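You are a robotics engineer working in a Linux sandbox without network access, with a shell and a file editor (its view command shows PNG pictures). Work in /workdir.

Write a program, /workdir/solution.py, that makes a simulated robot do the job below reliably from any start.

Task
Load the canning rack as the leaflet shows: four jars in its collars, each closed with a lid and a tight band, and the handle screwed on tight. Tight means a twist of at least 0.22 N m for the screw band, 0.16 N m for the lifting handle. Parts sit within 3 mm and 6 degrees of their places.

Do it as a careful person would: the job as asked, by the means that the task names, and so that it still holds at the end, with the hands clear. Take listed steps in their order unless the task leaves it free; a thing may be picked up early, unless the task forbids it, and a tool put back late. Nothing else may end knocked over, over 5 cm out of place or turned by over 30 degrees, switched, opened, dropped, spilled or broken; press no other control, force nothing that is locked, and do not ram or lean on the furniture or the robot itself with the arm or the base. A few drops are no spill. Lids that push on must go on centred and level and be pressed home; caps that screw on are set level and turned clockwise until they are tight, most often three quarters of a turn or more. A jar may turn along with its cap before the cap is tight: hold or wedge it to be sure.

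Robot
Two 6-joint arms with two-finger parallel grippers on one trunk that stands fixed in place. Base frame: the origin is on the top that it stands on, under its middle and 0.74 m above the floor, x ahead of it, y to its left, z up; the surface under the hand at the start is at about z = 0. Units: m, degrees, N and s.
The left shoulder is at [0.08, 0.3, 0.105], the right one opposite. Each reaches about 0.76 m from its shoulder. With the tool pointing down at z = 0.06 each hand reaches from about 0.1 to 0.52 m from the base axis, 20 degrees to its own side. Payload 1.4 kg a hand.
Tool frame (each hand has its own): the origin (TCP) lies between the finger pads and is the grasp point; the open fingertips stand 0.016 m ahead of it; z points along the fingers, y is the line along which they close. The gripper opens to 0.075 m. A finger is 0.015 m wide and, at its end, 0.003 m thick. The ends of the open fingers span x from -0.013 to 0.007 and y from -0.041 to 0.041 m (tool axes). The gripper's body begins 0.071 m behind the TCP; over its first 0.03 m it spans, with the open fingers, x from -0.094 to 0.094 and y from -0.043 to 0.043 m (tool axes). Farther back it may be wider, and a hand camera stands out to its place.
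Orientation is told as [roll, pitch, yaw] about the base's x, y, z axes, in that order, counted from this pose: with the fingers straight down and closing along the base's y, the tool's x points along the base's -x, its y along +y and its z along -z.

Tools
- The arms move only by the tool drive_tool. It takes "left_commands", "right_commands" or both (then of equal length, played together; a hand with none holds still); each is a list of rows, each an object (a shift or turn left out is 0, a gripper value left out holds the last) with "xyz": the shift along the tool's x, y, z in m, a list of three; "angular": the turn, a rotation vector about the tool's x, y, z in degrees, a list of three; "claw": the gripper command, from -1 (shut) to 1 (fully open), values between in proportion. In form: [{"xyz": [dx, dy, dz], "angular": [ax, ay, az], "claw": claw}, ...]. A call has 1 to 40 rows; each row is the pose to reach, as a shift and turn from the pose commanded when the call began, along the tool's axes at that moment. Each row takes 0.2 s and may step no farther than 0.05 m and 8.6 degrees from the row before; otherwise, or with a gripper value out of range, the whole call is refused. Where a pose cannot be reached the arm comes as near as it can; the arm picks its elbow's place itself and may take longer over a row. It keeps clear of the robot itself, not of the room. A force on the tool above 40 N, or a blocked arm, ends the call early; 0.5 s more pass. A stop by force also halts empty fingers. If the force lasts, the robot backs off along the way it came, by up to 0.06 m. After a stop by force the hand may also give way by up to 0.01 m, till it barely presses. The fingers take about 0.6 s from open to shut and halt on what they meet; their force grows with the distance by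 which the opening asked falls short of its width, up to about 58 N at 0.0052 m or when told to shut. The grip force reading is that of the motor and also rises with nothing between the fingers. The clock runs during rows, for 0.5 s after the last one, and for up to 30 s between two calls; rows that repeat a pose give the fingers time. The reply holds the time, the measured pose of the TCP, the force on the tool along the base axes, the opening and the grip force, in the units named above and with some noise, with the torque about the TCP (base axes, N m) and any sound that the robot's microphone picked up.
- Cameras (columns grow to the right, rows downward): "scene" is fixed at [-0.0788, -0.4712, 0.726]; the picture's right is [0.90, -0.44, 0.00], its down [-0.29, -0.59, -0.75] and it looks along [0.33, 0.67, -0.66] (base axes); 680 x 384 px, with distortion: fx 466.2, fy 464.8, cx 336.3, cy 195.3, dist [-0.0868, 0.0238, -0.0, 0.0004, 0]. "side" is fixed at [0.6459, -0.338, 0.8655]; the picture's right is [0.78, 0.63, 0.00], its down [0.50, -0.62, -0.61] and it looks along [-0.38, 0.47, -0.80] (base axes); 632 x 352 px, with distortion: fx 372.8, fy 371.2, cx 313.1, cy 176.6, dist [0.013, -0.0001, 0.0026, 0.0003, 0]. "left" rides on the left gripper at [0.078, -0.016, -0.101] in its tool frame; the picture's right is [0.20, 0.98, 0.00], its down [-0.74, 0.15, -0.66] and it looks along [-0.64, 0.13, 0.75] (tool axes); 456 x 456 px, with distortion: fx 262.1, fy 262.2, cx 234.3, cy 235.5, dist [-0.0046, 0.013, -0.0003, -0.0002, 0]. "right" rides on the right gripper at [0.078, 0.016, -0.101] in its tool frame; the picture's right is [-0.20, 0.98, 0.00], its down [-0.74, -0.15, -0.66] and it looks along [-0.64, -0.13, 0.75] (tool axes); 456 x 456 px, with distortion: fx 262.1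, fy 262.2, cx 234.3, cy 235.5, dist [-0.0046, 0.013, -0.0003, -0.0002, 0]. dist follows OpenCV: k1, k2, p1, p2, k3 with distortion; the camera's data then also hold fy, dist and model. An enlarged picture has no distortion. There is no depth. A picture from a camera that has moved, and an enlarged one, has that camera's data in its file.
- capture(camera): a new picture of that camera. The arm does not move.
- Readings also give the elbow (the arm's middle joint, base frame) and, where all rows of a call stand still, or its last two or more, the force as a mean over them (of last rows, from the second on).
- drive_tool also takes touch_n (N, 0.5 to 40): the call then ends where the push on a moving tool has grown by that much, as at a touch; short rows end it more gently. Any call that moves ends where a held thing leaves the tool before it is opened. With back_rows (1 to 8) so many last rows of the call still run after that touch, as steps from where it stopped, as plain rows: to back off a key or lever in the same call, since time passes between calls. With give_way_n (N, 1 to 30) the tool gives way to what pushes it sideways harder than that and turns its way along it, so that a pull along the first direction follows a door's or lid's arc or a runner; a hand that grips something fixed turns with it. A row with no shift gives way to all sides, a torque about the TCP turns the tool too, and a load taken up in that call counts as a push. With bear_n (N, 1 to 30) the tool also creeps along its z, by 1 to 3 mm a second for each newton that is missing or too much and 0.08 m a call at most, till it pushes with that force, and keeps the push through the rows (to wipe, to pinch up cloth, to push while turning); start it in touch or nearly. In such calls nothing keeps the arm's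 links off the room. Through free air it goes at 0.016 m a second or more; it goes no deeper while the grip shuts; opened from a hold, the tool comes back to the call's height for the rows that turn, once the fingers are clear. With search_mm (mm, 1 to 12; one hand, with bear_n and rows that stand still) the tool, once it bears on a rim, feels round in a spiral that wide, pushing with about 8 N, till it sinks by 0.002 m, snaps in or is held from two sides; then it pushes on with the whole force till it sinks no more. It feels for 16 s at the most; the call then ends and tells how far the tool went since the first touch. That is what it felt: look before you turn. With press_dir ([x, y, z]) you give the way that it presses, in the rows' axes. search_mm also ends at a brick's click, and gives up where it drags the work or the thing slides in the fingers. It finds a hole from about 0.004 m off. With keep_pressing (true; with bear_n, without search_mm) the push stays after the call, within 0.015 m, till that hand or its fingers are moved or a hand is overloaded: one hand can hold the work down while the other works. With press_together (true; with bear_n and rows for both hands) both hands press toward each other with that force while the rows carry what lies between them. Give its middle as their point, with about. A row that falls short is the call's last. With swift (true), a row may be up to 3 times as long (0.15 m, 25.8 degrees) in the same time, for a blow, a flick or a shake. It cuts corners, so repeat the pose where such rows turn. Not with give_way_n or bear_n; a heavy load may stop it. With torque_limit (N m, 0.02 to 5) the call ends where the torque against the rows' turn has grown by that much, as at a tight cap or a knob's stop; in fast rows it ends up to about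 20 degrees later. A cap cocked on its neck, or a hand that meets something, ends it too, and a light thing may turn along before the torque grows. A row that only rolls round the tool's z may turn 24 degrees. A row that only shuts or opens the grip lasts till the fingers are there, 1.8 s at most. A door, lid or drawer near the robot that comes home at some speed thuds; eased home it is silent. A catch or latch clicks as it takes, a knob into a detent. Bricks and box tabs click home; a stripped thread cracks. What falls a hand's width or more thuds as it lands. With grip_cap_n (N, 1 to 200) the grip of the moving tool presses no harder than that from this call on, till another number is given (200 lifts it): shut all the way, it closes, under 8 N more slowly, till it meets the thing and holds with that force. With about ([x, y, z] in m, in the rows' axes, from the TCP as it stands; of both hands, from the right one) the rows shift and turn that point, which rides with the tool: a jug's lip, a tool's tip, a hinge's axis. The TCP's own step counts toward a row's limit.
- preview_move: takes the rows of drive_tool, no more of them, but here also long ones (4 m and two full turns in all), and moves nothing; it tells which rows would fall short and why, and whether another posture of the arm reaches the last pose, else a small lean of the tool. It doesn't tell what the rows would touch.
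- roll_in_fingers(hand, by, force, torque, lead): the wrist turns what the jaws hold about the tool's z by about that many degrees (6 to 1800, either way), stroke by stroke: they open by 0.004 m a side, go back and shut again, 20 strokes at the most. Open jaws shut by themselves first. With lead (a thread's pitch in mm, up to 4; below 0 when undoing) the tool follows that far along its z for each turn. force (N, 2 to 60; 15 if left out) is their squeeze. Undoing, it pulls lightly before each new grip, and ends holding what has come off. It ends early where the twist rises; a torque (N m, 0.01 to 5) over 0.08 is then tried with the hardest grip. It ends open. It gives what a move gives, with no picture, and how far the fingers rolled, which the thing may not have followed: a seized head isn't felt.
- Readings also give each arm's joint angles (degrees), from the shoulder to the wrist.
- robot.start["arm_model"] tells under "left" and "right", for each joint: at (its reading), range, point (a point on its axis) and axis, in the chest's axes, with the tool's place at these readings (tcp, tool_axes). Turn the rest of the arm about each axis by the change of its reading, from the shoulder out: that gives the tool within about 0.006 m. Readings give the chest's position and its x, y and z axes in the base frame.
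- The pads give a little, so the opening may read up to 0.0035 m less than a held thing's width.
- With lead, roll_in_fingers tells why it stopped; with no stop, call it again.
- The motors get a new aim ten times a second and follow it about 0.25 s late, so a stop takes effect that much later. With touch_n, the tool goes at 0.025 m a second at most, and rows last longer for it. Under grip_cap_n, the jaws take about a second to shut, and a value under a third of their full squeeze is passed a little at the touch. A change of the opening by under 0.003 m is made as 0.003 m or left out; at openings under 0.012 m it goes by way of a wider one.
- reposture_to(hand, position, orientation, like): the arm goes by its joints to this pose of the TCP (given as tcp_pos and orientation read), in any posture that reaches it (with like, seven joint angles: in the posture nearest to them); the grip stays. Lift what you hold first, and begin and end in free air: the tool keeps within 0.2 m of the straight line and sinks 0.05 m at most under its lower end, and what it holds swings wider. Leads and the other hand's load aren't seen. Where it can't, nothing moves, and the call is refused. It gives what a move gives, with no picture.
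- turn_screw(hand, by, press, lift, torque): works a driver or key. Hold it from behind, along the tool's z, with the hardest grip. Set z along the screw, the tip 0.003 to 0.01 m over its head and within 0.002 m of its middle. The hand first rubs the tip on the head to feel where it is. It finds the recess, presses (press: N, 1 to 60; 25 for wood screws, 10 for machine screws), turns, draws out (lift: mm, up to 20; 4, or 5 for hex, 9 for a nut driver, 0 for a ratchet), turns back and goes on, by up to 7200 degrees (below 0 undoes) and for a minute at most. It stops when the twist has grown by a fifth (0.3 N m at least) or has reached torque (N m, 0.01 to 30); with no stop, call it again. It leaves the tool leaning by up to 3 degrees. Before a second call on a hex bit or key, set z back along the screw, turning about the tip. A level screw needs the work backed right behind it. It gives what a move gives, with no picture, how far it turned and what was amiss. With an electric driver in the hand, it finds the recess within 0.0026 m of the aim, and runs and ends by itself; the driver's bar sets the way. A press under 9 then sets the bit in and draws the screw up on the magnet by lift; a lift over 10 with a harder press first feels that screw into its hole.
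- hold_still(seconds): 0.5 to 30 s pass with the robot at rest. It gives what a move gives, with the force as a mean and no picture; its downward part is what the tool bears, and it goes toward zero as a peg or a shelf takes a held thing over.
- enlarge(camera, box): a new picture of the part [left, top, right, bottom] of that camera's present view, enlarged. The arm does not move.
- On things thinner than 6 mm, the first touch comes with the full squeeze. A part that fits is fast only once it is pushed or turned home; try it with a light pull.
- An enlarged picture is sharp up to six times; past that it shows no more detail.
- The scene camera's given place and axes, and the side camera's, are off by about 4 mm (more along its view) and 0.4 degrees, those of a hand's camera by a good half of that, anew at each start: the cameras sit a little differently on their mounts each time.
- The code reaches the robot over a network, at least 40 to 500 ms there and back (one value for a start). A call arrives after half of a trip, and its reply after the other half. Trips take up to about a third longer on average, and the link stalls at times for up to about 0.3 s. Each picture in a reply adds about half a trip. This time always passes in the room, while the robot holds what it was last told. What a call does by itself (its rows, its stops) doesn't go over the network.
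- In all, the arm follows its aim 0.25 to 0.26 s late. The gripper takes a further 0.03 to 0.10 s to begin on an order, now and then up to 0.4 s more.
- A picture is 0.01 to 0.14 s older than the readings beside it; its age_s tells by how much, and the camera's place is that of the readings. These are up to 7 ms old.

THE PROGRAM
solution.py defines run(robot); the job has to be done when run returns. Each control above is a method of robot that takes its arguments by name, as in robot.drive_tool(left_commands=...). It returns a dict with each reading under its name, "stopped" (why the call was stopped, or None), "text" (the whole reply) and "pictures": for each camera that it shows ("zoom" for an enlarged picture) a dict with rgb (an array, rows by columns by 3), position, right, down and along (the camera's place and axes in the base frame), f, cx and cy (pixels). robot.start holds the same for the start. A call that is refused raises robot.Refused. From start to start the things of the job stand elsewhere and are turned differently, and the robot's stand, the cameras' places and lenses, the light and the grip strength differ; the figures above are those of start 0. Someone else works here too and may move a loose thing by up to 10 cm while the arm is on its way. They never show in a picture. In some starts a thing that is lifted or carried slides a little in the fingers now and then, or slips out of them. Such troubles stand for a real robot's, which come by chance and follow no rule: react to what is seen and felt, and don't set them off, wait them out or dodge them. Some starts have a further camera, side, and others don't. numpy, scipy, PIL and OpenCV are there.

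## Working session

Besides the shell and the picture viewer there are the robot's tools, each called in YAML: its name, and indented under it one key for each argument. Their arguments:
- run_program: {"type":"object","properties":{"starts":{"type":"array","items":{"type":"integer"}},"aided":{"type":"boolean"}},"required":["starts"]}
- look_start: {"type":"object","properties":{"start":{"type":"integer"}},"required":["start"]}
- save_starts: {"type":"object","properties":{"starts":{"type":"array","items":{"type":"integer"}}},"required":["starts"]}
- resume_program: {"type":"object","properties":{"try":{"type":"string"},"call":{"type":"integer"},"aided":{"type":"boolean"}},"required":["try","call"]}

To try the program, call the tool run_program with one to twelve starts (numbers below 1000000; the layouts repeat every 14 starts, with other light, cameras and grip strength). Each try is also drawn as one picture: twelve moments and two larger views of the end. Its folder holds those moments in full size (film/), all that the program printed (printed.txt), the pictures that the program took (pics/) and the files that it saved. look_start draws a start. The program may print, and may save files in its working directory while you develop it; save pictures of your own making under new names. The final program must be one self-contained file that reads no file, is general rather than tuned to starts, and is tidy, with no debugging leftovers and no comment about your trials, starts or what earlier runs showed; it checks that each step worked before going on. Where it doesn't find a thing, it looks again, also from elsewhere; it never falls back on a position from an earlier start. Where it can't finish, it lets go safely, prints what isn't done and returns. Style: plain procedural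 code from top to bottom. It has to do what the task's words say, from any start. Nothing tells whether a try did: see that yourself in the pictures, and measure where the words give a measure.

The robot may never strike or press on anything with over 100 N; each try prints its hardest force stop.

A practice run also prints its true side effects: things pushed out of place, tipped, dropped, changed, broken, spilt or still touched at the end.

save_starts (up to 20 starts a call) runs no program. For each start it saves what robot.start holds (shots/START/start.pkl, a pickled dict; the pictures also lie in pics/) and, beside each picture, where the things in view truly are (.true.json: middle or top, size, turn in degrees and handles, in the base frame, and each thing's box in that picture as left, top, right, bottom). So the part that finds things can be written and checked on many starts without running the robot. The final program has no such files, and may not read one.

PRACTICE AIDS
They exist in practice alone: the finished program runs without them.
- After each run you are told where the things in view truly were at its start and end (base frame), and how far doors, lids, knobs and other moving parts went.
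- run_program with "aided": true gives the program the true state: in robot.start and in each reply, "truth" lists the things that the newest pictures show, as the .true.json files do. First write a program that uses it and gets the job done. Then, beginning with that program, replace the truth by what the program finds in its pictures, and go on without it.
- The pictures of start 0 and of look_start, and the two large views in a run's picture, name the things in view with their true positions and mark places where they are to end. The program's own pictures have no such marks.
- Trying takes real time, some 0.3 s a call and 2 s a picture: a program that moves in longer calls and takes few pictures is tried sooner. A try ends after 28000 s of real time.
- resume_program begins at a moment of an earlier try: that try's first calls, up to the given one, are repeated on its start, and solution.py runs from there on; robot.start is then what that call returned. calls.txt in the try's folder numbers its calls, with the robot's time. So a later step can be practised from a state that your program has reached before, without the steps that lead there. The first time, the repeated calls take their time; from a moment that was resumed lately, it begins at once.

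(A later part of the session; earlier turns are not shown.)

```bash
cd /workdir && sed -n '1,18p;118,121p;232,236p;277,324p' runs/036_start6/log.txt | cut -c1-200; sed -n '505,512p;253,256p;741,747p' runs/036_start6/calls.txt | cut -c1-260; echo; sed -n '737,760p' runs/036_start7/calls.txt | cut -c1-260
```

```text
[  53   67.4]     fit ['left'] [341.5 109.7   0. ] 0.62
[  69   95.9]     fit ['right'] [348.8 110.4   0. ] 0.59
[  69   95.9]     fit ['left', 'right'] [345.3 110.2   0. ] 0.61
[  69   95.9]   calibrated True [345.3 110.2   0. ] 0.2533599775264715
[  69   95.9]   frame [-3.1  2.7  0. ] -0.7466188908144928
[  81  139.7]   part band [351.5 345.    0. ] 0.79
[  81  139.7]   part band [158.5 547.1   0. ] 0.76
[  81  139.7]   part band [ 400.  -165.7    0. ] 0.8
[  81  139.7]   part band [  62.2 -167.4    0. ] 0.75
[  81  139.7]   part handle [ 454.8 -300.7    9.2] 0.53
[  81  139.7]   part jar [214.1  35.2   0. ] 0.58
[  81  139.7]   part jar [201.9 249.7   0. ] 0.64
[  81  139.7]   part jar [119.8  80.   -0. ] 0.65
[  81  139.7]   part jar [134.4 -60.6   0. ] 0.62
[  81  139.7]   part lid [259.2 341.4  24. ] 0.69
[  81  139.7]   part lid [244.5 423.8  24. ] 0.72
[  81  139.7]   part lid [ 272.5 -167.6   24. ] 0.63
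[  81  139.7]   part lid [ 255.  -249.1   24. ] 0.75
[ 242  383.1] errand lid [ 272.5 -167.6   24. ] l [ 273.8 -166.2   36.3] q [ -58.   54.   47.   75.   10. -102.] lean 10 slot 0 cpu 0.9
[ 247  392.7]   fit lid@[ 274.7 -168.    24.2] sc 0.82 err [ 2.  -2.1  0.2] tilt 0 yaw -102.0 moved [1.1 0.9 0.2]
[ 255  401.2] pick_up False l [ 264.5 -126.2  117.6] q [ -56.   43.   48.   85.   10. -100.] lean 10 F [4.4, -5.7, 1.8] M [0.02, -0.01, 0.05] w 0.066 g 0.0
[ 255  401.2] CKPT 255 ['jar', 'lid', 'lid', 'lid']
[ 498  835.9] errand band [  62.2 -167.4    0. ] r [  62.2 -167.4   16.5] q [ 76. -19. 145.  54.  -2.  34.] lean 0 slot 2 cpu 1.4
[ 504  849.2]   fit band@[  61.3 -166.9   -0.4] sc 0.82 err [ 1.6 -2.8 -0.4] tilt 0 yaw 0.0 moved [ 0.6  0.  -0.4]
[ 508  852.5]   settle left 33.9
[ 511  854.6] pick_up False r [  61.3 -167.2  117.2] q [ 76. -23. 124.  79.  -1.  34.] lean 0 F [-0.3, -1.4, -0.9] M [0.02, 0.01, 0.01] w 0.0719 g 0.1
[ 511  854.6] CKPT 511 ['band', 'band', 'lid', 'band']
[ 607  993.0] errand band [  62.6 -167.6    0. ] r [  63.1 -165.9   17.1] q [ 82.  -5. 137.  58.  -3.   8.] lean 10 slot 2 cpu 1.8
[ 612 1005.4]   fit band@[  60.2 -168.5    0.8] sc 0.83 err [ 0.5 -4.4  0.8] tilt 0 yaw 0.0 moved [-0.6  1.   0.8]
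[ 618 1014.5] pick_up True r [  63.3 -157.7  117.5] q [ 82. -10. 118.  82.  -3.   8.] lean 10 F [-0.8, -0.7, -1.1] M [0.02, -0.03, -0.01] w 0.0518 g 26.9
[ 620 1018.8]   track_rack [346.3 105.7   0. ] [ 1.  -2.5]
[ 621 1018.8]   fit lid@[300.8  60.   66. ] sc 0.76 err [ 1.1 -2.8  0. ] tilt 0 yaw -169.0 moved [ 0.6 -0.3  0. ]
[ 622 1020.8]   held [-1.2  0.  17.2]
[ 623 1020.8]     fit band@[299.5  61.5 106.4] sc 0.25 err [ 3.8 -4.4  6.4] tilt 14 yaw 93.0 moved [ 3.3 -2.8  4.7]
[ 623 1020.8]   held [-1.2  0.  17.2]
[ 624 1022.2]   lower to r [299.   60.3  79.1] q [  65.   31.   76.   69.    8. -104.] lean 10
[ 628 1026.9]   left 6.0 r [300.2  60.5  85.2] q [  65.   31.   75.   71.    8. -104.] lean 10 F [-0.7, -0.3, 0.1] M [0.0, 0.0, 0.0] w 0.0518 g 26.8
[ 630 1046.4]   feel_home -0.0 r [298.3  63.9  79.1] q [  66.   33.   74.   71.   10. -103.] lean 12 F [-2.4, -1.4, 7.1] M [0.06, -0.07, -0.01] w 0.0518 g 26.9
[ 633 1049.0]     fit band@[298.6  62.7  63.5] sc 0.76 err [-1.1 -1.1  1.5] tilt 0 yaw 93.0 moved [-0.1 -0.3  1.5]
[ 633 1049.0]   sits False
[ 633 1049.0] put_in_slot False
[ 633 1049.0] CKPT 633 ['band', 'band', 'lid', 'band']
[ 633 1049.0] errand band [298.6  62.7  63.5] l [298.6  62.7  80. ] q [-45.  24.  85.  70.   0.   2.] lean 0 slot 2 cpu 1.5
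[ 638 1066.7]   fit band@[300.1  63.1  62.6] sc 0.83 err [ 0.4 -0.7  0.6] tilt 0 yaw 93.0 moved [ 1.4  0.4 -0.9]
[ 643 1073.8] pick_up True l [301.1  62.6 117.1] q [-45.  24.  76.  79.   0.   3.] lean 0 F [-2.4, 1.3, -4.1] M [-0.01, -0.02, 0.02] w 0.0521 g 24.4
[ 645 1075.1]   track_rack [345.7 106.8   0. ] [ 0.4 -1.4]
[ 646 1075.1]   fit lid@[296.7  64.3  66. ] sc 0.10 err [-53.4 -30.9 -39. ] tilt 1 yaw -169.0 moved [-2.9  2.9  0. ]
[ 646 1075.1]   find_rack_again
[ 652 1086.7]     track_rack [346.4 106.3   0. ] [ 1.2 -1.9]
[ 652 1086.7]   rack [346.4 106.3   0. ]
[ 654 1092.5]   track_rack [343.6 107.    0. ] [-1.7 -1.2]
[ 655 1092.5]   fit lid@[297.   64.6  66. ] sc 0.08 err [-57.2 -36.5 -59. ] tilt 14 yaw -168.0 moved [-0.1  2.6  0. ]
[ 655 1092.5]   find_rack_again
[ 657 1094.5]     track_rack [449.6 185.    0. ] [104.3  76.8]
[ 657 1094.5]   rack [449.6 185.    0. ]
[ 659 1101.1]   track_rack [449.6 185.    0. ] [104.3  76.8]
[ 660 1101.1]   fit lid@[390.3 155.4  66. ] sc 0.22 err [-1.6  1.8  1. ] tilt 0 yaw 123.0 moved [-2.2  0.9  0. ]
[ 660 1101.1]   find_rack_again
[ 664 1110.2]     track_rack [441.5 109.4   0. ] [96.2  1.2]
[ 664 1110.2]   rack [441.5 109.4   0. ]
[ 666 1117.0]   track_rack [441.5 109.4   0. ] [96.2  1.2]
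[ 667 1117.0]   fit lid@[394.8  62.3  66. ] sc 0.11 err [ 6.1  2.7 -1. ] tilt 3 yaw -44.0 moved [-2.7  0.5  0. ]
[ 667 1117.0]   find_rack_again
[ 669 1120.8]     track_rack [346.9 106.5   0. ] [ 1.7 -1.8]
[ 669 1120.8]   rack [346.9 106.5   0. ]
[ 669 1120.8]   set_aside
[ 671 1128.1]     lower to l [180.   25.   16.5] q [-67.  20. 105.  54.   0.   2.] lean 0
[ 672 1130.7]          STOP {} stopped in row 7 (left hand): the force on the tool passed its limit at 48 N (the readings are from after the stop); the commanded pose is now the mea
[ 673 1132.5]            STOP {} stopped in row 3 (left hand): the force on the tool passed its limit at 54 N (the readings are from after the stop); the commanded pose is now the mea
[ 674 1134.3]            STOP {} stopped in row 3 (left hand): the force on the tool passed its limit at 52 N (the readings are from after the stop); the commanded pose is now the mea
[ 675 1136.1]            STOP {} stopped in row 3 (left hand): the force on the tool passed its limit at 51 N (the readings are from after the stop); the commanded pose is now the mea
[ 676 1137.9]            STOP {} stopped in row 3 (left hand): the force on the tool passed its limit at 53 N (the readings are from after the stop); the commanded pose is now the mea
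[ 676 1137.9]       settle left 25.4
[ 678 1139.8]     left 46.6 l [180.3  25.1  63.1] q [-67.  16. 100.  62.  -0.   2.] lean 1 F [0.1, 0.8, -1.2] M [-0.09, 0.02, -0.05] w 0.0518 g 24.8
[ 681 1142.6] put_in_slot False
253 399.4 s drive_tool
254 401.2 s drive_tool
255 401.3 s capture
256 407.2 s drive_tool
505 850.2 s drive_tool
506 851.0 s drive_tool
507 851.7 s drive_tool
508 852.5 s drive_tool
509 853.3 s drive_tool
510 854.6 s drive_tool
511 854.7 s capture
512 859.7 s drive_tool
741 1232.4 s capture
742 1235.4 s drive_tool
743 1235.5 s capture
744 1238.8 s drive_tool
745 1238.8 s capture
746 1241.8 s drive_tool
747 1241.9 s capture

737 1167.4 s enlarge
738 1168.5 s drive_tool
739 1169.4 s drive_tool
740 1170.4 s drive_tool
741 1171.3 s drive_tool
742 1172.3 s drive_tool
743 1173.2 s drive_tool
744 1174.2 s drive_tool
745 1175.2 s drive_tool
746 1177.0 s drive_tool
747 1177.0 s capture
748 1187.8 s drive_tool
749 1192.3 s drive_tool
750 1192.4 s capture
751 1194.9 s drive_tool
752 1196.0 s drive_tool
753 1196.2 s enlarge
754 1197.3 s drive_tool
755 1198.3 s drive_tool
756 1199.3 s drive_tool
757 1200.3 s drive_tool
758 1201.9 s drive_tool
759 1202.0 s capture
760 1209.6 s drive_tool
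```

```bash
cd /workdir && for s in 9 11; do echo == $s; grep -n "errand\|put_in_slot F\|let_slip\|set_aside\|SOUND\|STOP\|SEARCH\|Error\|wedge\|pick_up F\|sits False\|find_rack\|feel_home\|hand_over\|put_on\|screwed\|calibrated" runs/036_start$s/log.txt | cut -c1-150; done
```

```text
== 9
4:[  68  109.3]   calibrated True [284.4 294.6   0. ] 6.009998094185044
20:[  75  143.6] errand jar [247.7 145.    0. ] l [247.7 145.   45. ] q [-40.   6. 116.  57.  -0.  -3.] lean 0 slot 1 cpu 4.5
34:[  99  188.4] errand jar [356.3 476.4   0. ] l [356.3 476.4  45. ] q [30. 28. 88. 63. -1. -3.] lean 0 slot 3 cpu 3.1
49:[ 123  228.6] errand jar [ 58.9 442.6   0. ] l [ 58.9 442.6  45. ] q [ 97. -18. 137.  60.  -1. -28.] lean 0 slot 2 cpu 2.4
63:[ 147  272.6] errand jar [435.9 179.6  -0. ] l [435.4 178.9  44.9] q [-28.  24.  95.  57. -10.  99.] lean 10 slot 0 cpu 1.2
73:[ 172  336.0]   feel_home 9.4 l [321.8 342.8  58.4] q [ 19.  13. 107.  65.   5. -41.] lean 8 F [3.6, 2.2, 4.3] M [0.04, 0.04, -0.01] w 0.0548 g 25.
81:[ 187  373.4]   feel_home 9.4 l [320.2 350.4  59.7] q [ 26.   7. 115.  61.  10. -66.] lean 12 F [1.6, -2.3, 0.4] M [0.04, 0.02, 0.03] w 0.0545 g 25
89:[ 203  416.4]   feel_home 7.6 l [318.4 349.2  60.7] q [ -5.  -1. 122.  56. -11.  79.] lean 10 F [0.8, -1.1, 1.0] M [-0.02, -0.08, -0.01] w 0.0545 g
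97:[ 216  453.2]   feel_home 5.8 l [319.9 350.6  60.5] q [ 15.  18. 100.  70.   2. -14.] lean 10 F [0.1, -1.7, 1.5] M [-0.03, 0.0, 0.05] w 0.0545 g 24
102:[ 219  456.6] errand lid [251.5 -25.4  24. ] l [251.5 -25.4  36.5] q [-60.  35.  78.  66.  -0.  -3.] lean 0 slot 0 cpu 4.3
116:[ 245  500.9] errand lid [258.4  58.5  24. ] l [258.4  58.5  36.5] q [-51.  21.  99.  59.  -0.  -3.] lean 0 slot 3 cpu 3.1
131:[ 267  535.9] errand lid [221.  558.3  24. ] l [221.  558.3  36.5] q [ 58.  19. 101.  58.  -1.  -3.] lean 0 slot 2 cpu 2.0
145:[ 293  576.2] errand lid [192.6 479.1  24. ] l [192.6 479.1  36.5] q [ 53.   3. 122.  54.  -1.  -3.] lean 0 slot 1 cpu 0.9
159:[ 318  613.4] errand band [357.3 712.5   0. ] l [350.6 709.8  17.1] q [59. 35. 86. 28. 19. 29.] lean 36 slot 0 cpu 4.2
187:[ 387  754.1]     wedge 0.37 l [323.7 344.8  69. ] q [ 19.   4. 113.  62.   0. -67.] lean 1 F [-1.9, -1.0, 2.1] M [-0.07, -0.12, 0.01] w 0.0515 g 
188:[ 390  758.3]   screwed down
190:[ 390  758.3] errand band [134.4 206.2   0. ] l [133.6 204.6  17.1] q [-75. -15. 145.  57.  -7.  37.] lean 10 slot 1 cpu 3.7
193:[ 402  780.2] pick_up False l [130.7 201.8 117.5] q [-76. -21. 125.  82.  -7.  37.] lean 10 F [-0.3, 1.5, -1.4] M [0.03, 0.0, -0.04] w 0.0719 g 0.
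195:[ 402  780.2] errand band [367.9 583.7   0. ] l [367.9 583.7  16.5] q [36. 38. 78. 63. -1. 71.] lean 0 slot 3 cpu 3.3
224:[ 472  924.5]     wedge 0.29 l [334.  252.3  69.5] q [ -1.   6. 111.  62.   1. -68.] lean 1 F [-0.8, 0.4, 4.1] M [-0.13, 0.07, 0.06] w 0.0515 g 48
225:[ 475  928.7]   screwed down
227:[ 475  928.7] errand band [374.6 -17.7   0. ] l [374.6 -17.7  16.5] q [-51.  39.  76.  63.  -0. 104.] lean 0 slot 2 cpu 2.2
255:[ 544 1071.6]     wedge 0.37 l [241.6 240.5  69. ] q [ -6. -13. 128.  63.   1. -63.] lean 1 F [-2.2, 0.0, 4.9] M [-0.1, -0.15, 0.05] w 0.0515 g 48
256:[ 547 1075.9]   screwed down
258:[ 547 1075.9] errand band [133.5 207.5   0. ] l [132.7 205.9  17.1] q [-76. -16. 145.  57.  -6.  37.] lean 10 slot 1 cpu 1.6
261:[ 559 1095.7] pick_up False l [133.5 201.6 117.3] q [-75. -21. 125.  82.  -7.  38.] lean 10 F [1.0, 1.2, -1.5] M [-0.04, 0.02, 0.0] w 0.0746 g 0.0
263:[ 559 1095.7] errand band [133.4 207.8   0. ] l [133.4 207.8  16.5] q [-36. -25. 149.  56.  -0. -51.] lean 0 slot 1 cpu 1.2
291:[ 634 1243.4]     wedge 0.29 l [234.4 331.3  69. ] q [ 24. -17. 131.  64.   0. -67.] lean 1 F [-1.2, 0.3, 4.5] M [-0.1, -0.18, 0.01] w 0.0515 g 48
292:[ 637 1247.7]   screwed down
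298:[ 647 1269.3]   set_aside
308:[ 677 1335.9]   hand_over True l [298.5 -72.3 196.7] q [-62.  -2. 107.  23. -25. -72.] lean 55 F [0.3, 1.3, -1.1] M [-0.01, -0.02, -0.02] w 0.0287
324:[ 691 1356.2]   put_on_stud True l [286.3 288.6 116.9] q [   8.  -15.  119.   74.    0. -113.] lean 2 F [-1.7, -0.1, 0.4] M [-0.08, -0.1, -0.01] w
340:[ 736 1489.4]          STOP {'bear_n': 12, 'torque_limit': 0.16} stopped in row 29 (left hand): the torque grew by the amount asked; the commanded
344:[ 744 1507.2]          STOP {'bear_n': 12, 'torque_limit': 0.28} stopped in row 10 (left hand): the torque grew by the amount asked; the commanded
346:[ 747 1511.5]   screwed down
== 11
4:[  69  101.5]   calibrated True [273.8 200.3   0. ] 9.66226968113074
20:[  76  134.2] errand jar [427.9 -78.    0. ] r [427.2 -77.5  44.9] q [  40.   32.   84.   60.    7. -103.] lean 10 slot 2 cpu 5.1
34:[ 105  187.6] errand jar [295.6 389.8   0. ] l [295.6 389.8  45. ] q [ 22.   9. 114.  56.   0.  -4.] lean 0 slot 3 cpu 3.1
48:[ 129  227.8] errand jar [504.8 455.4   0. ] l [502.1 454.4  44. ] q [20. 24. 99. 20.  0. -4.] lean 36 slot 0 cpu 1.6
58:[ 155  284.2]   feel_home 3.8 l [308.6 251.5  52.2] q [-11. -28. 147.  21.  -0.  -4.] lean 38 F [-2.2, 1.8, 9.5] M [-0.18, 0.16, 0.0] w 0.0546 g 22
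63:[ 158  287.8] errand jar [449.  152.3  -0. ] l [448.4 151.6  44.9] q [-30.  29.  89.  59.  -9.  99.] lean 10 slot 1 cpu 1.2
77:[ 182  327.6] errand lid [251.4  38.9  24. ] l [251.4  38.9  36.5] q [-53.  23.  97.  59.   1.  -4.] lean 0 slot 2 cpu 4.2
91:[ 207  364.5] errand lid [276.5 491.4  24. ] l [276.5 491.4  36.5] q [ 42.  17. 105.  56.  -0.  -4.] lean 0 slot 3 cpu 2.8
122:[ 272  450.5]   set_aside
125:[ 284  470.1] put_in_slot False
127:[ 284  470.1] errand lid [273.2 575.3  24. ] l [273.2 575.3  36.5] q [53. 29. 88. 62. -0. -4.] lean 0 slot 1 cpu 3.5
158:[ 350  556.9]   set_aside
161:[ 361  572.7] put_in_slot False
163:[ 361  572.7] errand lid [165.9 -11.2  -0. ] l [165.9 -11.2  16. ] q [-71.  25.  98.  55.   1.  -4.] lean 0 slot 1 cpu 3.1
177:[ 385  607.9] errand lid [153.7 584.9  -0. ] l [153.7 584.9  16. ] q [ 72.  21. 105.  53.  -0.  -4.] lean 0 slot 3 cpu 2.3
179:[ 400  634.7] pick_up False l [154.3 577.3 117.1] q [71. 15. 89. 75. -0. -5.] lean 0 F [0.1, -0.8, -0.8] M [0.01, 0.02, -0.01] w 0.0657 g 0.1
181:[ 400  634.7] errand lid [154.6 585.2  -0. ] l [154.6 585.2  16. ] q [ 68.  20. 107.  52.  -0.  24.] lean 0 slot 3 cpu 3.1
183:[ 411  656.9] pick_up False l [150.3 577.1 116.3] q [68. 13. 91. 74. -0. 24.] lean 0 F [-0.1, -1.0, -2.4] M [0.0, -0.03, 0.01] w 0.0659 g 0.1
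185:[ 411  656.9] errand lid [155.2 584.8  -0. ] l [155.2 584.8  16. ] q [ 76.  19. 107.  52.  -0. -32.] lean 0 slot 3 cpu 1.8
188:[ 424  678.9]      STOP {} stopped in row 1 (left hand): the held thing left the tool; the commanded pose is now the measured one
189:[ 424  678.9]   let_slip l [158.  583.4 116.2] q [ 75.  15.  89.  74.   0. -32.] lean 0 F [0.2, 0.3, -1.4] M [0.01, 0.02, -0.01] w 0.0302 g 0.0
190:[ 427  682.5] put_in_slot False
192:[ 427  682.5] errand lid [152.8 567.6  24. ] l [152.8 567.6  36.5] q [ 71.  16. 107.  56.  -0.  -4.] lean 0 slot 3 cpu 2.4
193:[ 429  687.1] pick_up False l [152.8 567.2 118. ] q [71. 12. 92. 74. -0. -4.] lean 0 F [-0.6, -2.9, 0.3] M [0.01, 0.0, 0.0] w 0.075 g 0.1
195:[ 429  687.1] errand lid [155.6 585.   -0. ] l [155.6 585.   16. ] q [ 76.  20. 106.  52.  -0. -32.] lean 0 slot 3 cpu 2.0
209:[ 456  725.5] errand lid [268.  -44.9  24. ] l [268.  -44.9  36.5] q [-60.  41.  69.  69.   1.  11.] lean 0 slot 0 cpu 1.8
223:[ 481  761.0] errand band [86.4 50.5  0. ] r [88.  49.7 17.1] q [ 73.  17. 112.  47. -13.  99.] lean 10 slot 2 cpu 4.3
233:[ 512  825.9]   feel_home -3.3 r [238.3 142.8  77.9] q [ 58.  42.  61.  72. -16. 101.] lean 13 F [0.2, 3.5, 4.5] M [-0.04, 0.06, 0.06] w 0.0529 g 
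252:[ 561  924.2]     wedge 0.17 l [232.7 144.7  70.7] q [-30.  -4. 121.  61.   2. -66.] lean 1 F [-0.1, 0.4, 3.9] M [-0.02, 0.1, 0.02] w 0.0514 g 55.
253:[ 564  928.0]   screwed down
255:[ 564  928.0] errand band [ 304.2 -234.5    0. ] r [ 304.2 -234.5   16.5] q [ 14.  11. 118.  49.  -3.  -1.] lean 0 slot None cpu 3.0
258:[ 574  947.8] set_aside
262:[ 585  964.1] errand band [149.3  -0.8   0. ] l [149.3  -0.8  16.5] q [-73.  22. 103.  53.   1.  -4.] lean 0 slot 3 cpu 3.7
293:[ 658 1107.0]     wedge 0.06 l [324.  159.9  71.8] q [-19.  11. 104.  63.   1. -63.] lean 1 F [-0.7, 0.7, 4.2] M [-0.04, 0.1, 0.05] w 0.0523 g 56.
296:[ 671 1127.5]     wedge 0.1 l [322.8 159.   71.4] q [-20.  11. 105.  62.   1. -64.] lean 1 F [-1.7, 1.2, 3.1] M [-0.06, 0.1, -0.01] w 0.0525 g 56.
299:[ 687 1150.8]     wedge 0.07 l [321.8 156.1  70.1] q [-20.  11. 105.  62.   2. -63.] lean 2 F [-1.8, 0.4, 3.7] M [-0.14, -0.08, 0.0] w 0.0514 g 55
302:[ 702 1173.5]     wedge 0.26 l [321.9 155.7  70.6] q [-20.  11. 105.  63.   1. -64.] lean 1 F [-3.1, 2.2, 0.0] M [-0.07, 0.06, 0.04] w 0.0525 g 56
303:[ 705 1177.3]   screwed down
305:[ 705 1177.3] errand band [121.3 438.4   0. ] l [121.3 438.4  16.5] q [ 73. -12. 141.  50.  -0. -29.] lean 0 slot 0 cpu 1.6
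333:[ 777 1307.3]     wedge 0.07 l [308.  245.5  72. ] q [ -2.   1. 116.  62.   1. -67.] lean 1 F [-0.6, 0.6, 2.4] M [-0.08, 0.07, 0.01] w 0.0514 g 55
336:[ 790 1327.3]     wedge 0.04 l [308.7 244.4  71.3] q [ -3.   1. 116.  61.   1. -67.] lean 0 F [-1.9, 1.1, 3.8] M [-0.12, 0.07, -0.01] w 0.0527 g 5
339:[ 805 1349.5]     wedge 0.08 l [308.4 243.3  70.5] q [ -2.   1. 116.  61.   2. -67.] lean 1 F [-1.4, 1.7, 3.5] M [-0.08, -0.06, 0.0] w 0.0514 g 53
342:[ 821 1373.6]     wedge 0.26 l [308.7 244.   70.9] q [ -2.   2. 116.  62.   2. -67.] lean 1 F [-3.5, -0.7, 0.3] M [-0.07, 0.01, 0.04] w 0.0525 g 5
343:[ 824 1377.5]   screwed down
345:[ 824 1377.5] errand band [394.2 515.7   0. ] l [394.2 515.7  16.5] q [33. 42. 72. 65.  0. -4.] lean 0 slot 1 cpu 1.2
373:[ 897 1507.4]     wedge 0.3 l [217.4 227.3  69.5] q [ -9. -18. 132.  64.   2. -67.] lean 1 F [1.7, 1.7, 9.7] M [-0.17, -0.12, 0.06] w 0.0517 g 52.
374:[ 900 1511.3]   screwed down
380:[ 909 1526.7]   set_aside
390:[ 942 1593.3]   hand_over True l [374.7  -2.3 198. ] q [-29.  -6. 132. -22.  26. -77.] lean 75 F [-0.9, 0.8, 0.5] M [-0.03, -0.04, 0.01] w 0.0288 
406:[ 956 1610.5]   put_on_stud True l [270.  186.7 116.6] q [ -17.  -12.  117.   73.    1. -114.] lean 1 F [-1.6, 0.9, -2.0] M [-0.13, -0.06, 0.02] w
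422:[1003 1733.8]          STOP {'bear_n': 12, 'torque_limit': 0.16} stopped in row 29 (left hand): the torque grew by the amount asked; the commanded
426:[1011 1749.0]          STOP {'bear_n': 12, 'torque_limit': 0.28} stopped in row 8 (left hand): the torque grew by the amount asked; the commanded 
428:[1014 1752.8]   screwed down
```

```bash
cd /workdir && nproc; for s in 6 7 9 11; do d=runs/036_start$s; echo $s $(stat -c '%y' $d/ckpt/*.pkl | sort | head -1 | cut -c12-19) $(stat -c '%y' $d/log.txt | cut -c12-19) $(ls $d/pics/*.png | wc -l); done; python3 - <<'EOF'
import glob,os,re
for s in (9,11):
    d=f'/workdir/runs/036_start{s}'
    calls=[l.split() for l in open(d+'/calls.txt')]
    ck=sorted((int(f.split('/')[-1][:-4]),os.path.getmtime(f)) for f in glob.glob(d+'/ckpt/*.pkl'))
    rows=[]
    for (a,ta),(b,tb) in zip(ck,ck[1:]):
        cs=calls[a:b]; pics=sum(c[3] in('capture','enlarge') for c in cs)
        rows.append((b-a,pics,float(calls[b-1][1])-float(calls[a-1][1]),tb-ta))
    import numpy as np
    R=np.array(rows); print(np.round(R).astype(int).tolist()); print(np.linalg.lstsq(R[:,:3],R[:,3],rcond=None)[0])
EOF
```

```text
2
6 10:47:00 12:04:35 476
7 10:46:43 11:55:13 473
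9 10:46:49 11:42:05 158
11 10:46:41 11:56:49 193
[[24, 6, 45, 64], [24, 6, 40, 63], [24, 6, 44, 69], [72, 15, 184, 318], [26, 6, 44, 62], [22, 6, 35, 50], [26, 6, 40, 61], [25, 6, 37, 76], [27, 6, 46, 108], [45, 5, 99, 342], [12, 3, 22, 51], [28, 6, 48, 113], [45, 5, 100, 263], [24, 6, 44, 54], [48, 5, 104, 312], [12, 3, 20, 48], [27, 6, 44, 117], [51, 5, 107, 379], [18, 3, 38, 83], [22, 3, 50, 110]]
[  8.47843283 -26.4402666    0.53318798]
[[29, 6, 53, 78], [24, 6, 40, 63], [29, 6, 60, 102], [24, 6, 40, 55], [25, 6, 37, 61], [77, 15, 106, 189], [77, 15, 103, 171], [24, 6, 35, 84], [15, 3, 27, 50], [11, 3, 22, 46], [16, 3, 26, 56], [2, 1, 5, 11], [27, 6, 38, 107], [25, 6, 36, 103], [34, 6, 68, 199], [49, 5, 99, 263], [21, 3, 36, 41], [24, 6, 44, 51], [96, 9, 169, 653], [24, 6, 35, 93], [95, 8, 165, 604], [29, 6, 40, 97], [47, 5, 94, 333], [20, 3, 34, 77], [22, 3, 48, 106]]
[  4.19134711 -23.67836986   2.41423434]
```

```bash
cd /workdir && sed -n '63,100p' runs/036_start9/log.txt | cut -c1-180; echo; sed -n '91,100p;127,135p;223,303p' runs/036_start11/log.txt | cut -c1-180
```

```text
[ 147  272.6] errand jar [435.9 179.6  -0. ] l [435.4 178.9  44.9] q [-28.  24.  95.  57. -10.  99.] lean 10 slot 0 cpu 1.2
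[ 152  284.2]   fit jar@[436.5 179.8   0. ] sc 0.80 err [1.1 1.2 0. ] tilt 0 yaw 59.0 moved [0.9 1.  0. ]
[ 157  294.4] pick_up True l [429.7 172.8 132.5] q [-29.  22.  78.  77. -10.  98.] lean 10 F [-0.2, 0.5, -2.5] M [-0.03, 0.01, 0.0] w 0.0548 g 26.2
[ 159  301.5]   track_rack [281.9 293.7   0. ] [-2.4 -0.9]
[ 160  301.5]   fit collar@[321.5 344.3   0. ] sc 0.41 moved [-1.1  0.2  0. ]
[ 161  304.4]   held [-6.9 -0.  44.4]
[ 162  304.4]     fit jar@[329.5 356.2  85.8] sc 0.25 err [0.2 2.5 4.8] tilt 3 yaw -111.0 moved [ 1.5  3.5 -4.3]
[ 162  304.4]   held [-6.9 -0.  44.4]
[ 163  306.4]   lower to l [321.9 345.   48.9] q [ 19.  16. 107.  65.   5. -41.] lean 10
[ 170  316.2]   left 9.3 l [323.1 344.7  58.3] q [ 19.  15. 105.  67.   5. -41.] lean 10 F [-1.1, 0.0, -0.7] M [-0.05, -0.02, 0.0] w 0.0548 g 25.4
[ 172  336.0]   feel_home 9.4 l [321.8 342.8  58.4] q [ 19.  13. 107.  65.   5. -41.] lean 8 F [3.6, 2.2, 4.3] M [0.04, 0.04, -0.01] w 0.0548 g 25.5
[ 175  340.1]   track_rack [282.5 293.7   0. ] [-0.9 -0.9]
[ 176  340.1]   fit collar@[322.7 345.3   0. ] sc 0.40 moved [-0.1  1.   0. ]
[ 177  343.0]   held [-6.9 -0.  44.4]
[ 178  343.0]     fit jar@[323.5 351.9  88.5] sc 0.26 err [ 0.1 -1.8  9.5] tilt 2 yaw -79.0 moved [ 0.6 -0.5 -1.3]
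[ 178  343.0]   held [-6.7 -0.6 45.8]
[ 179  345.1]   lower to l [322.1 346.7  50.2] q [ 24.   8. 115.  60.   8. -68.] lean 10
[ 185  353.7]   left 9.5 l [323.2 345.5  59.7] q [ 24.   8. 114.  62.   9. -68.] lean 11 F [0.2, 0.8, 1.4] M [-0.04, 0.04, -0.03] w 0.0545 g 24.6
[ 187  373.4]   feel_home 9.4 l [320.2 350.4  59.7] q [ 26.   7. 115.  61.  10. -66.] lean 12 F [1.6, -2.3, 0.4] M [0.04, 0.02, 0.03] w 0.0545 g 25.0
[ 190  381.8]   track_rack [282.3 295.7   0. ] [-0.1  0.1]
[ 191  381.8]   fit collar@[323.4 346.5   0. ] sc 0.46 moved [ 1.3 -0.3  0. ]
[ 192  384.8]   held [-6.7 -0.6 45.8]
[ 193  384.8]     fit jar@[324.6 333.3  84.6] sc 0.25 err [ 1.3 -0.1  6.6] tilt 1 yaw 104.0 moved [ 2.2 -1.9 -2.8]
[ 193  384.8]   held [-9.2  1.5 48.2]
[ 194  386.7]   lower to l [321.9 347.1  53.1] q [ -6.   3. 120.  58. -10.  78.] lean 10
[ 201  396.8]   left 6.8 l [322.3 347.8  59.8] q [ -6.   2. 120.  59. -11.  78.] lean 10 F [-0.8, -1.8, 0.9] M [0.06, 0.07, 0.0] w 0.0545 g 25.3
[ 203  416.4]   feel_home 7.6 l [318.4 349.2  60.7] q [ -5.  -1. 122.  56. -11.  79.] lean 10 F [0.8, -1.1, 1.0] M [-0.02, -0.08, -0.01] w 0.0545 g 25.6
[ 206  422.8]   track_rack [283.  298.5   0. ] [0.7 1.9]
[ 207  422.8]   fit collar@[321.4 347.4   0. ] sc 0.42 moved [-3.  -1.1  0. ]
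[ 208  424.9]   held [-9.2  1.5 48.2]
[ 209  424.9]     fit jar@[320.2 411.   83.1] sc 0.33 ax [-0.018, -0.017, 1.0] err [-1.8 -0.2  5.1] tilt 2 yaw -143.0 moved [-0.9 -2.3 -1.7]
[ 209  424.9]   held [-7.6 -0.2 50.1]
[ 210  427.3]   lower to l [322.3 348.1  54.7] q [ 13.  20. 100.  69.   1. -15.] lean 10
[ 214  433.8]   left 5.4 l [321.6 347.4  60.1] q [ 13.  19. 100.  70.   1. -15.] lean 10 F [2.5, 0.4, 3.1] M [-0.01, 0.14, 0.01] w 0.0545 g 25.1
[ 216  453.2]   feel_home 5.8 l [319.9 350.6  60.5] q [ 15.  18. 100.  70.   2. -14.] lean 10 F [0.1, -1.7, 1.5] M [-0.03, 0.0, 0.05] w 0.0545 g 24.6
[ 219  456.6]     fit jar@[320.3 348.3   4. ] sc 0.68 err [-2.1  0.7  0. ] tilt 0 yaw -143.0 moved [-0.1 -0.1  0. ]
[ 219  456.6]   sits True
[ 219  456.6] put_in_slot True

[ 207  364.5] errand lid [276.5 491.4  24. ] l [276.5 491.4  36.5] q [ 42.  17. 105.  56.  -0.  -4.] lean 0 slot 3 cpu 2.8
[ 212  374.8]   fit lid@[275.9 491.1  25.3] sc 0.81 err [1.1 0.8 1.3] tilt 0 yaw -88.0 moved [-0.7  0.   1.3]
[ 219  385.3] pick_up True l [274.9 491.7 117.9] q [42. 14. 91. 74. -0. -4.] lean 0 F [0.3, -0.6, -1.6] M [0.02, 0.0, 0.01] w 0.0458 g 10.8
[ 221  389.7]   track_rack [271.  199.9   0. ] [-0.8  0.6]
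[ 222  389.7]   fit jar@[325.1 163.2   4. ] sc 0.59 err [ 0.3 -0.1  0. ] tilt 0 yaw -55.0 moved [0.8 0.1 0. ]
[ 223  392.2]   held [ 0.   0.  12.5]
[ 224  392.2]     fit lid@[323.6 163.7 107.3] sc 0.44 err [-0.1  0.4  1.3] tilt 1 yaw -156.0 moved [-1.2  0.8  1.9]
[ 224  392.2]   held [ 1.5  0.1 10.6]
[ 225  393.8]   lower to l [326.3 162.4  76.6] q [-27.  17.  97.  65.   1.  -3.] lean 0
[ 230  399.9]   left 7.8 l [326.1 162.8  84.4] q [-26.  16.  95.  67.   1.  -3.] lean 0 F [-2.4, 0.9, -0.3] M [0.0, 0.01, 0.02] w 0.0458 g 10.2
[ 284  470.1] errand lid [273.2 575.3  24. ] l [273.2 575.3  36.5] q [53. 29. 88. 62. -0. -4.] lean 0 slot 1 cpu 3.5
[ 289  480.1]   fit lid@[271.7 575.3  25.1] sc 0.82 err [0.9 1.  1.1] tilt 0 yaw -88.0 moved [-0.2  0.7  1.1]
[ 296  490.6] pick_up True l [272.4 575.3 117.4] q [53. 28. 71. 80.  0. -4.] lean 0 F [-1.6, -2.3, -2.2] M [0.03, 0.0, -0.04] w 0.0458 g 11.5
[ 298  495.0]   track_rack [270.  199.2   0. ] [-1.7 -0.1]
[ 299  495.0]   fit jar@[217.2 236.9   4. ] sc 0.55 err [ 0.4 -0.4  0. ] tilt 0 yaw 161.0 moved [0.1 0.4 0. ]
[ 300  497.5]   held [ 0.   0.  12.5]
[ 301  497.5]     fit lid@[217.8 235.7 107.7] sc 0.51 err [-1.   0.4  1.7] tilt 1 yaw -162.0 moved [-0.9  0.3  2.5]
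[ 301  497.5]   held [ 0.9 -0.1 10. ]
[ 302  499.1]   lower to l [218.  236.7  76. ] q [-21. -11. 126.  64.   1.  -3.] lean 0
[ 481  761.0] errand band [86.4 50.5  0. ] r [88.  49.7 17.1] q [ 73.  17. 112.  47. -13.  99.] lean 10 slot 2 cpu 4.3
[ 487  777.4]   fit band@[84.2 50.6 -0.5] sc 0.74 err [-2.6  1.3 -0.5] tilt 0 yaw 121.0 moved [-0.8  0.2 -0.5]
[ 496  790.6] pick_up True r [ 93.1  46.2 117.6] q [ 72.  11.  96.  69. -13.  98.] lean 10 F [1.4, 2.8, 1.4] M [-0.03, 0.03, -0.01] w 0.0531 g 21.1
[ 498  792.6]   track_rack [270.  199.4   0. ] [-1.8  0.1]
[ 499  792.6]   fit lid@[232.3 146.6  66. ] sc 0.67 err [-1.4  0.3  0. ] tilt 0 yaw -65.0 moved [ 0.1 -0.1  0. ]
[ 500  795.0]   held [-1.2 -0.  17.2]
[ 501  795.0]     fit band@[234.2 140.2 100.8] sc 0.59 err [-1.6 -0.1 -0.2] tilt 0 yaw 104.0 moved [-0.1  0.4 -2. ]
[ 501  795.0]   held [-1.2  0.2 19.2]
[ 502  796.6]   lower to r [233.8 145.   81.1] q [ 59.  43.  58.  75. -13. 103.] lean 10
[ 510  806.1]   left 3.1 r [234.  145.1  84.2] q [ 59.  43.  56.  77. -13. 103.] lean 10 F [-1.4, -2.8, -2.8] M [0.04, 0.03, -0.03] w 0.0531 g 21.3
[ 512  825.9]   feel_home -3.3 r [238.3 142.8  77.9] q [ 58.  42.  61.  72. -16. 101.] lean 13 F [0.2, 3.5, 4.5] M [-0.04, 0.06, 0.06] w 0.0529 g 20.8
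[ 515  828.9]     fit band@[235.2 146.1  62. ] sc 0.70 err [-0.6 -0.3  0. ] tilt 0 yaw 103.0 moved [-0.2  0.4  0. ]
[ 515  828.9]   sits True
[ 515  828.9] put_in_slot True
[ 515  828.9] CKPT 515 ['lid', 'lid', 'band', 'lid']
[ 515  828.9]   turner left [  78.3 -166.7]
[ 518  836.8]   fit band@[235.7 146.6  62. ] sc 0.77 err [-0.1  0.3  0. ] tilt 0 yaw 103.0 moved [ 3.4 -0.1  0. ]
[ 519  838.5]   lower to l [235.7 146.6  77.5] q [ -30.  -12.  126.   65.    1. -112.] lean 0
[ 524  844.8]   left -2.7 l [235.9 147.3  74.8] q [ -30.  -12.  126.   64.    1. -113.] lean 0 F [1.1, -2.2, 1.1] M [0.01, 0.02, 0.01] w 0.0678 g 0.1
[ 525  844.8]     fit band@[236.1 147.4  61.6] sc 0.76 err [ 0.3  1.1 -0.4] tilt 0 yaw 103.0 moved [ 0.4  0.8 -0.4]
[ 528  856.8]     turned l [237.2 147.7  66.7] q [-50. -12. 128.  62.   0. 111.] lean 1 F [-1.7, -1.5, 12.1] M [-0.08, 0.06, 0.2] w 0.0525 g 20.5
[ 530  865.1]     turned l [237.3 144.4  63.7] q [ -30.  -11.  129.   60.    1. -113.] lean 1 F [2.5, 0.2, 1.4] M [-0.02, 0.01, -0.04] w 0.0676 g 0.0
[ 531  865.1]     fit band@[235.8 147.2  61.1] sc 0.68 err [ 0.1 -0.1 -0.9] tilt 0 yaw -147.0 moved [-0.3 -0.2  2.2]
[ 536  879.0]     turned l [236.4 148.5  69. ] q [-50. -13. 128.  63.   0. 112.] lean 1 F [-1.9, -2.1, 12.9] M [-0.02, -0.02, 0.08] w 0.0517 g 21.2
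[ 538  887.4]     turned l [237.5 144.8  65.1] q [ -29.  -11.  128.   61.    2. -112.] lean 1 F [2.2, -0.3, -0.2] M [-0.01, -0.04, -0.04] w 0.0676 g 0.1
[ 539  887.4]     fit band@[235.  147.3  58.1] sc 0.69 err [-0.8 -0.1 -0.9] tilt 0 yaw -31.0 moved [-0.8  0.1 -0.3]
[ 546  899.9]     turned l [233.  147.   70.5] q [-40.   2. 115.  62.   1.  -8.] lean 1 F [1.1, -0.3, 13.0] M [-0.1, -0.03, 0.06] w 0.0521 g 21.7
[ 548  904.9]     turned l [235.9 145.2  66.9] q [ -29.  -11.  128.   62.    1. -112.] lean 1 F [1.8, -0.9, 0.7] M [-0.01, 0.01, -0.06] w 0.068 g 0.0
[ 549  904.9]     fit band@[233.5 146.4  57.3] sc 0.72 err [-0.3  0.1 -0.7] tilt 0 yaw -143.0 moved [-1.5 -0.8  0.3]
[ 561  924.2]     wedge 0.17 l [232.7 144.7  70.7] q [-30.  -4. 121.  61.   2. -66.] lean 1 F [-0.1, 0.4, 3.9] M [-0.02, 0.1, 0.02] w 0.0514 g 55.2
[ 564  928.0]   screwed down
[ 564  928.0] CKPT 564 ['lid', 'lid', 'band', 'lid']
[ 564  928.0] errand band [ 304.2 -234.5    0. ] r [ 304.2 -234.5   16.5] q [ 14.  11. 118.  49.  -3.  -1.] lean 0 slot None cpu 3.0
[ 570  940.2]   fit band@[ 304.1 -237.5    0.4] sc 0.84 err [-1.7 -0.8  0.4] tilt 0 yaw 160.0 moved [0.4 1.2 0.4]
[ 574  947.8] pick_up True r [ 305.4 -237.1  117.1] q [ 13.   7. 100.  72.  -2.  -2.] lean 0 F [-1.6, 0.0, -2.1] M [-0.02, -0.03, -0.04] w 0.0529 g 21.5
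[ 574  947.8] set_aside
[ 576  952.5]   lower to r [150.    0.   16.5] q [ 72.  22. 103.  53.  -3.  -1.] lean 0
[ 582  960.7]   left 1.9 r [149.8   0.3  18.4] q [ 72.  22. 102.  53.  -3.  -1.] lean 0 F [-1.2, -0.2, 0.9] M [0.01, -0.06, 0.01] w 0.0529 g 21.6
[ 585  964.1] CKPT 585 ['lid', 'lid', 'band', 'lid']
[ 585  964.1] errand band [149.3  -0.8   0. ] l [149.3  -0.8  16.5] q [-73.  22. 103.  53.   1.  -4.] lean 0 slot 3 cpu 3.7
[ 591  982.8]   fit band@[151.1  -0.3  -0.9] sc 0.84 err [ 0.3  0.4 -0.9] tilt 0 yaw -143.0 moved [ 1.6 -0.1 -0.9]
[ 596  991.8] pick_up True l [152.2  -0.8 117. ] q [-72.  19.  84.  76.   1.  -3.] lean 0 F [-1.1, 2.1, -1.1] M [-0.02, 0.0, -0.01] w 0.0525 g 20.3
[ 598  996.0]   track_rack [271.2 198.4   0. ] [0.4 0.1]
[ 599  996.0]   fit lid@[325.7 160.3  66. ] sc 0.86 err [-0.1  0.   0. ] tilt 0 yaw -144.0 moved [ 1.7 -0.6  0. ]
[ 600  998.4]   held [ 0.   0.  16.5]
[ 601  998.4]     fit band@[321.9 161.1 101.4] sc 0.59 err [ 0.2 -0.2 -0.6] tilt 0 yaw -33.0 moved [-1.1 -0.5 -0.8]
[ 601  998.4]   held [ 1.2  0.2 17.3]
[ 602 1000.1]   lower to l [326.8 160.9  79.3] q [-20.  12. 102.  65.   1. -60.] lean 0
[ 606 1004.9]   left -0.2 l [326.1 160.6  79.1] q [-20.  12. 102.  65.   1. -60.] lean 0 F [0.1, 0.6, 2.3] M [-0.07, -0.01, -0.01] w 0.0525 g 21.0
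[ 609 1007.7]     fit band@[324.4 160.4  62.4] sc 0.77 err [-0.4  0.1  0.4] tilt 0 yaw -33.0 moved [-0.3  0.1  0.4]
[ 609 1007.7]   sits True
[ 609 1007.7] put_in_slot True
[ 609 1007.7] CKPT 609 ['lid', 'lid', 'band', 'band']
[ 609 1007.7]   turner left [  87.2 -152.8]
[ 611 1010.7]   fit band@[325.3 161.3  62. ] sc 0.84 err [0.5 1.  0. ] tilt 0 yaw -33.0 moved [1.3 0.4 0. ]
[ 612 1012.3]   lower to l [325.3 161.3  77.5] q [ -19.    4.  112.   63.    1. -110.] lean 0
[ 614 1015.4]   left -1.7 l [325.3 161.   75.8] q [ -19.    4.  112.   63.    1. -110.] lean 0 F [0.8, -0.6, 0.9] M [-0.02, 0.01, -0.02] w 0.0695 g 0.0
[ 615 1015.4]     fit band@[324.5 160.5  61.8] sc 0.76 err [-0.3  0.2 -0.2] tilt 0 yaw -33.0 moved [-0.8 -0.8 -0.2]
[ 620 1028.9]     turned l [326.8 163.4  65.6] q [-35.   3. 116.  60.  -1. 113.] lean 1 F [-1.6, -0.7, 14.5] M [-0.18, -0.06, 0.12] w 0.0531 g 21.2
[ 622 1037.1]     turned l [325.5 157.8  60.1] q [ -19.    5.  115.   59.    1. -110.] lean 1 F [1.9, -0.2, 0.3] M [0.0, 0.04, -0.01] w 0.0683 g 0.1
[ 623 1037.1]     fit band@[324.8 164.2  58.3] sc 0.51 err [ 0.   1.9 -3.7] tilt 0 yaw 90.0 moved [ 0.3  3.7 -0.8]
[ 628 1050.6]     turned l [325.7 163.5  65.9] q [-34.   3. 115.  61.   0. 113.] lean 1 F [-2.7, -1.1, 13.2] M [-0.19, 0.05, 0.06] w 0.0529 g 22.9
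[ 630 1058.9]     turned l [326.9 163.2  61.2] q [ -18.    4.  115.   58.    1. -109.] lean 1 F [0.7, 1.3, -1.1] M [0.01, -0.06, -0.03] w 0.068 g 0.0
[ 631 1058.9]     fit band@[324.9 162.6  60.6] sc 0.66 err [-0.9  0.3 -1.4] tilt 0 yaw -146.0 moved [ 0.1 -1.6  3.6]
[ 635 1067.8]     turned l [324.6 162.2  72.9] q [-26.  17.  97.  65.   1.  -4.] lean 1 F [2.8, -2.1, 14.5] M [0.08, -0.01, 0.07] w 0.0527 g 20.7
[ 637 1072.8]     turned l [325.9 162.5  67.7] q [ -18.    4.  113.   61.    1. -109.] lean 1 F [3.0, -0.2, 0.3] M [0.05, -0.01, -0.05] w 0.0678 g 0.0
[ 638 1072.8]     fit band@[323.5 160.8  60.1] sc 0.71 err [-0.3 -0.5  0.1] tilt 0 yaw 101.0 moved [-1.4 -1.8  0.8]
[ 642 1081.6]     turned l [323.8 160.9  71.1] q [-27.  17.  98.  64.   1.  -5.] lean 0 F [-2.2, -0.5, 13.1] M [0.13, -0.19, 0.02] w 0.0519 g 21.2
[ 644 1086.5]     turned l [323.3 161.5  65.7] q [ -18.    4.  114.   61.    1. -109.] lean 1 F [3.5, -1.1, 0.3] M [0.0, 0.0, 0.03] w 0.0678 g 0.1
[ 645 1086.5]     fit band@[324.2 161.2  58.6] sc 0.77 err [ 0.4  0.9 -0.4] tilt 0 yaw -11.0 moved [ 0.7  0.4 -0.2]
[ 658 1107.0]     wedge 0.06 l [324.  159.9  71.8] q [-19.  11. 104.  63.   1. -63.] lean 1 F [-0.7, 0.7, 4.2] M [-0.04, 0.1, 0.05] w 0.0523 g 56.8
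[ 660 1110.3]     turned l [325.6 161.1  70. ] q [ -19.    4.  113.   61.    1. -110.] lean 0 F [2.2, -0.2, 1.0] M [-0.01, 0.0, -0.01] w 0.0683 g 0.2
[ 661 1110.3]     fit band@[323.4 160.8  57.7] sc 0.72 err [-0.4 -0.5 -1.3] tilt 0 yaw -58.0 moved [-0.8 -0.4 -0.4]
[ 671 1127.5]     wedge 0.1 l [322.8 159.   71.4] q [-20.  11. 105.  62.   1. -64.] lean 1 F [-1.7, 1.2, 3.1] M [-0.06, 0.1, -0.01] w 0.0525 g 56.4
[ 673 1130.8]     turned l [325.3 161.   69.1] q [ -19.    4.  113.   61.    0. -110.] lean 0 F [2.3, -0.4, 0.5] M [0.0, 0.0, -0.01] w 0.0676 g 0.0
[ 674 1130.8]     fit band@[322.4 159.7  57.4] sc 0.70 err [-0.4  0.4 -0.6] tilt 0 yaw -104.0 moved [-1.  -1.1  0.3]
[ 687 1150.8]     wedge 0.07 l [321.8 156.1  70.1] q [-20.  11. 105.  62.   2. -63.] lean 2 F [-1.8, 0.4, 3.7] M [-0.14, -0.08, 0.0] w 0.0514 g 55.0
[ 689 1154.2]     turned l [322.9 160.   67.8] q [ -19.    4.  114.   61.    1. -111.] lean 0 F [3.6, -0.2, 0.8] M [0.0, 0.0, -0.03] w 0.0685 g 0.0
[ 690 1154.2]     fit band@[322.8 157.5  56.8] sc 0.77 err [ 0.   0.1 -1.2] tilt 0 yaw -157.0 moved [ 0.4 -2.3 -0.2]
[ 702 1173.5]     wedge 0.26 l [321.9 155.7  70.6] q [-20.  11. 105.  63.   1. -64.] lean 1 F [-3.1, 2.2, 0.0] M [-0.07, 0.06, 0.04] w 0.0525 g 56.8
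[ 705 1177.3]   screwed down
```

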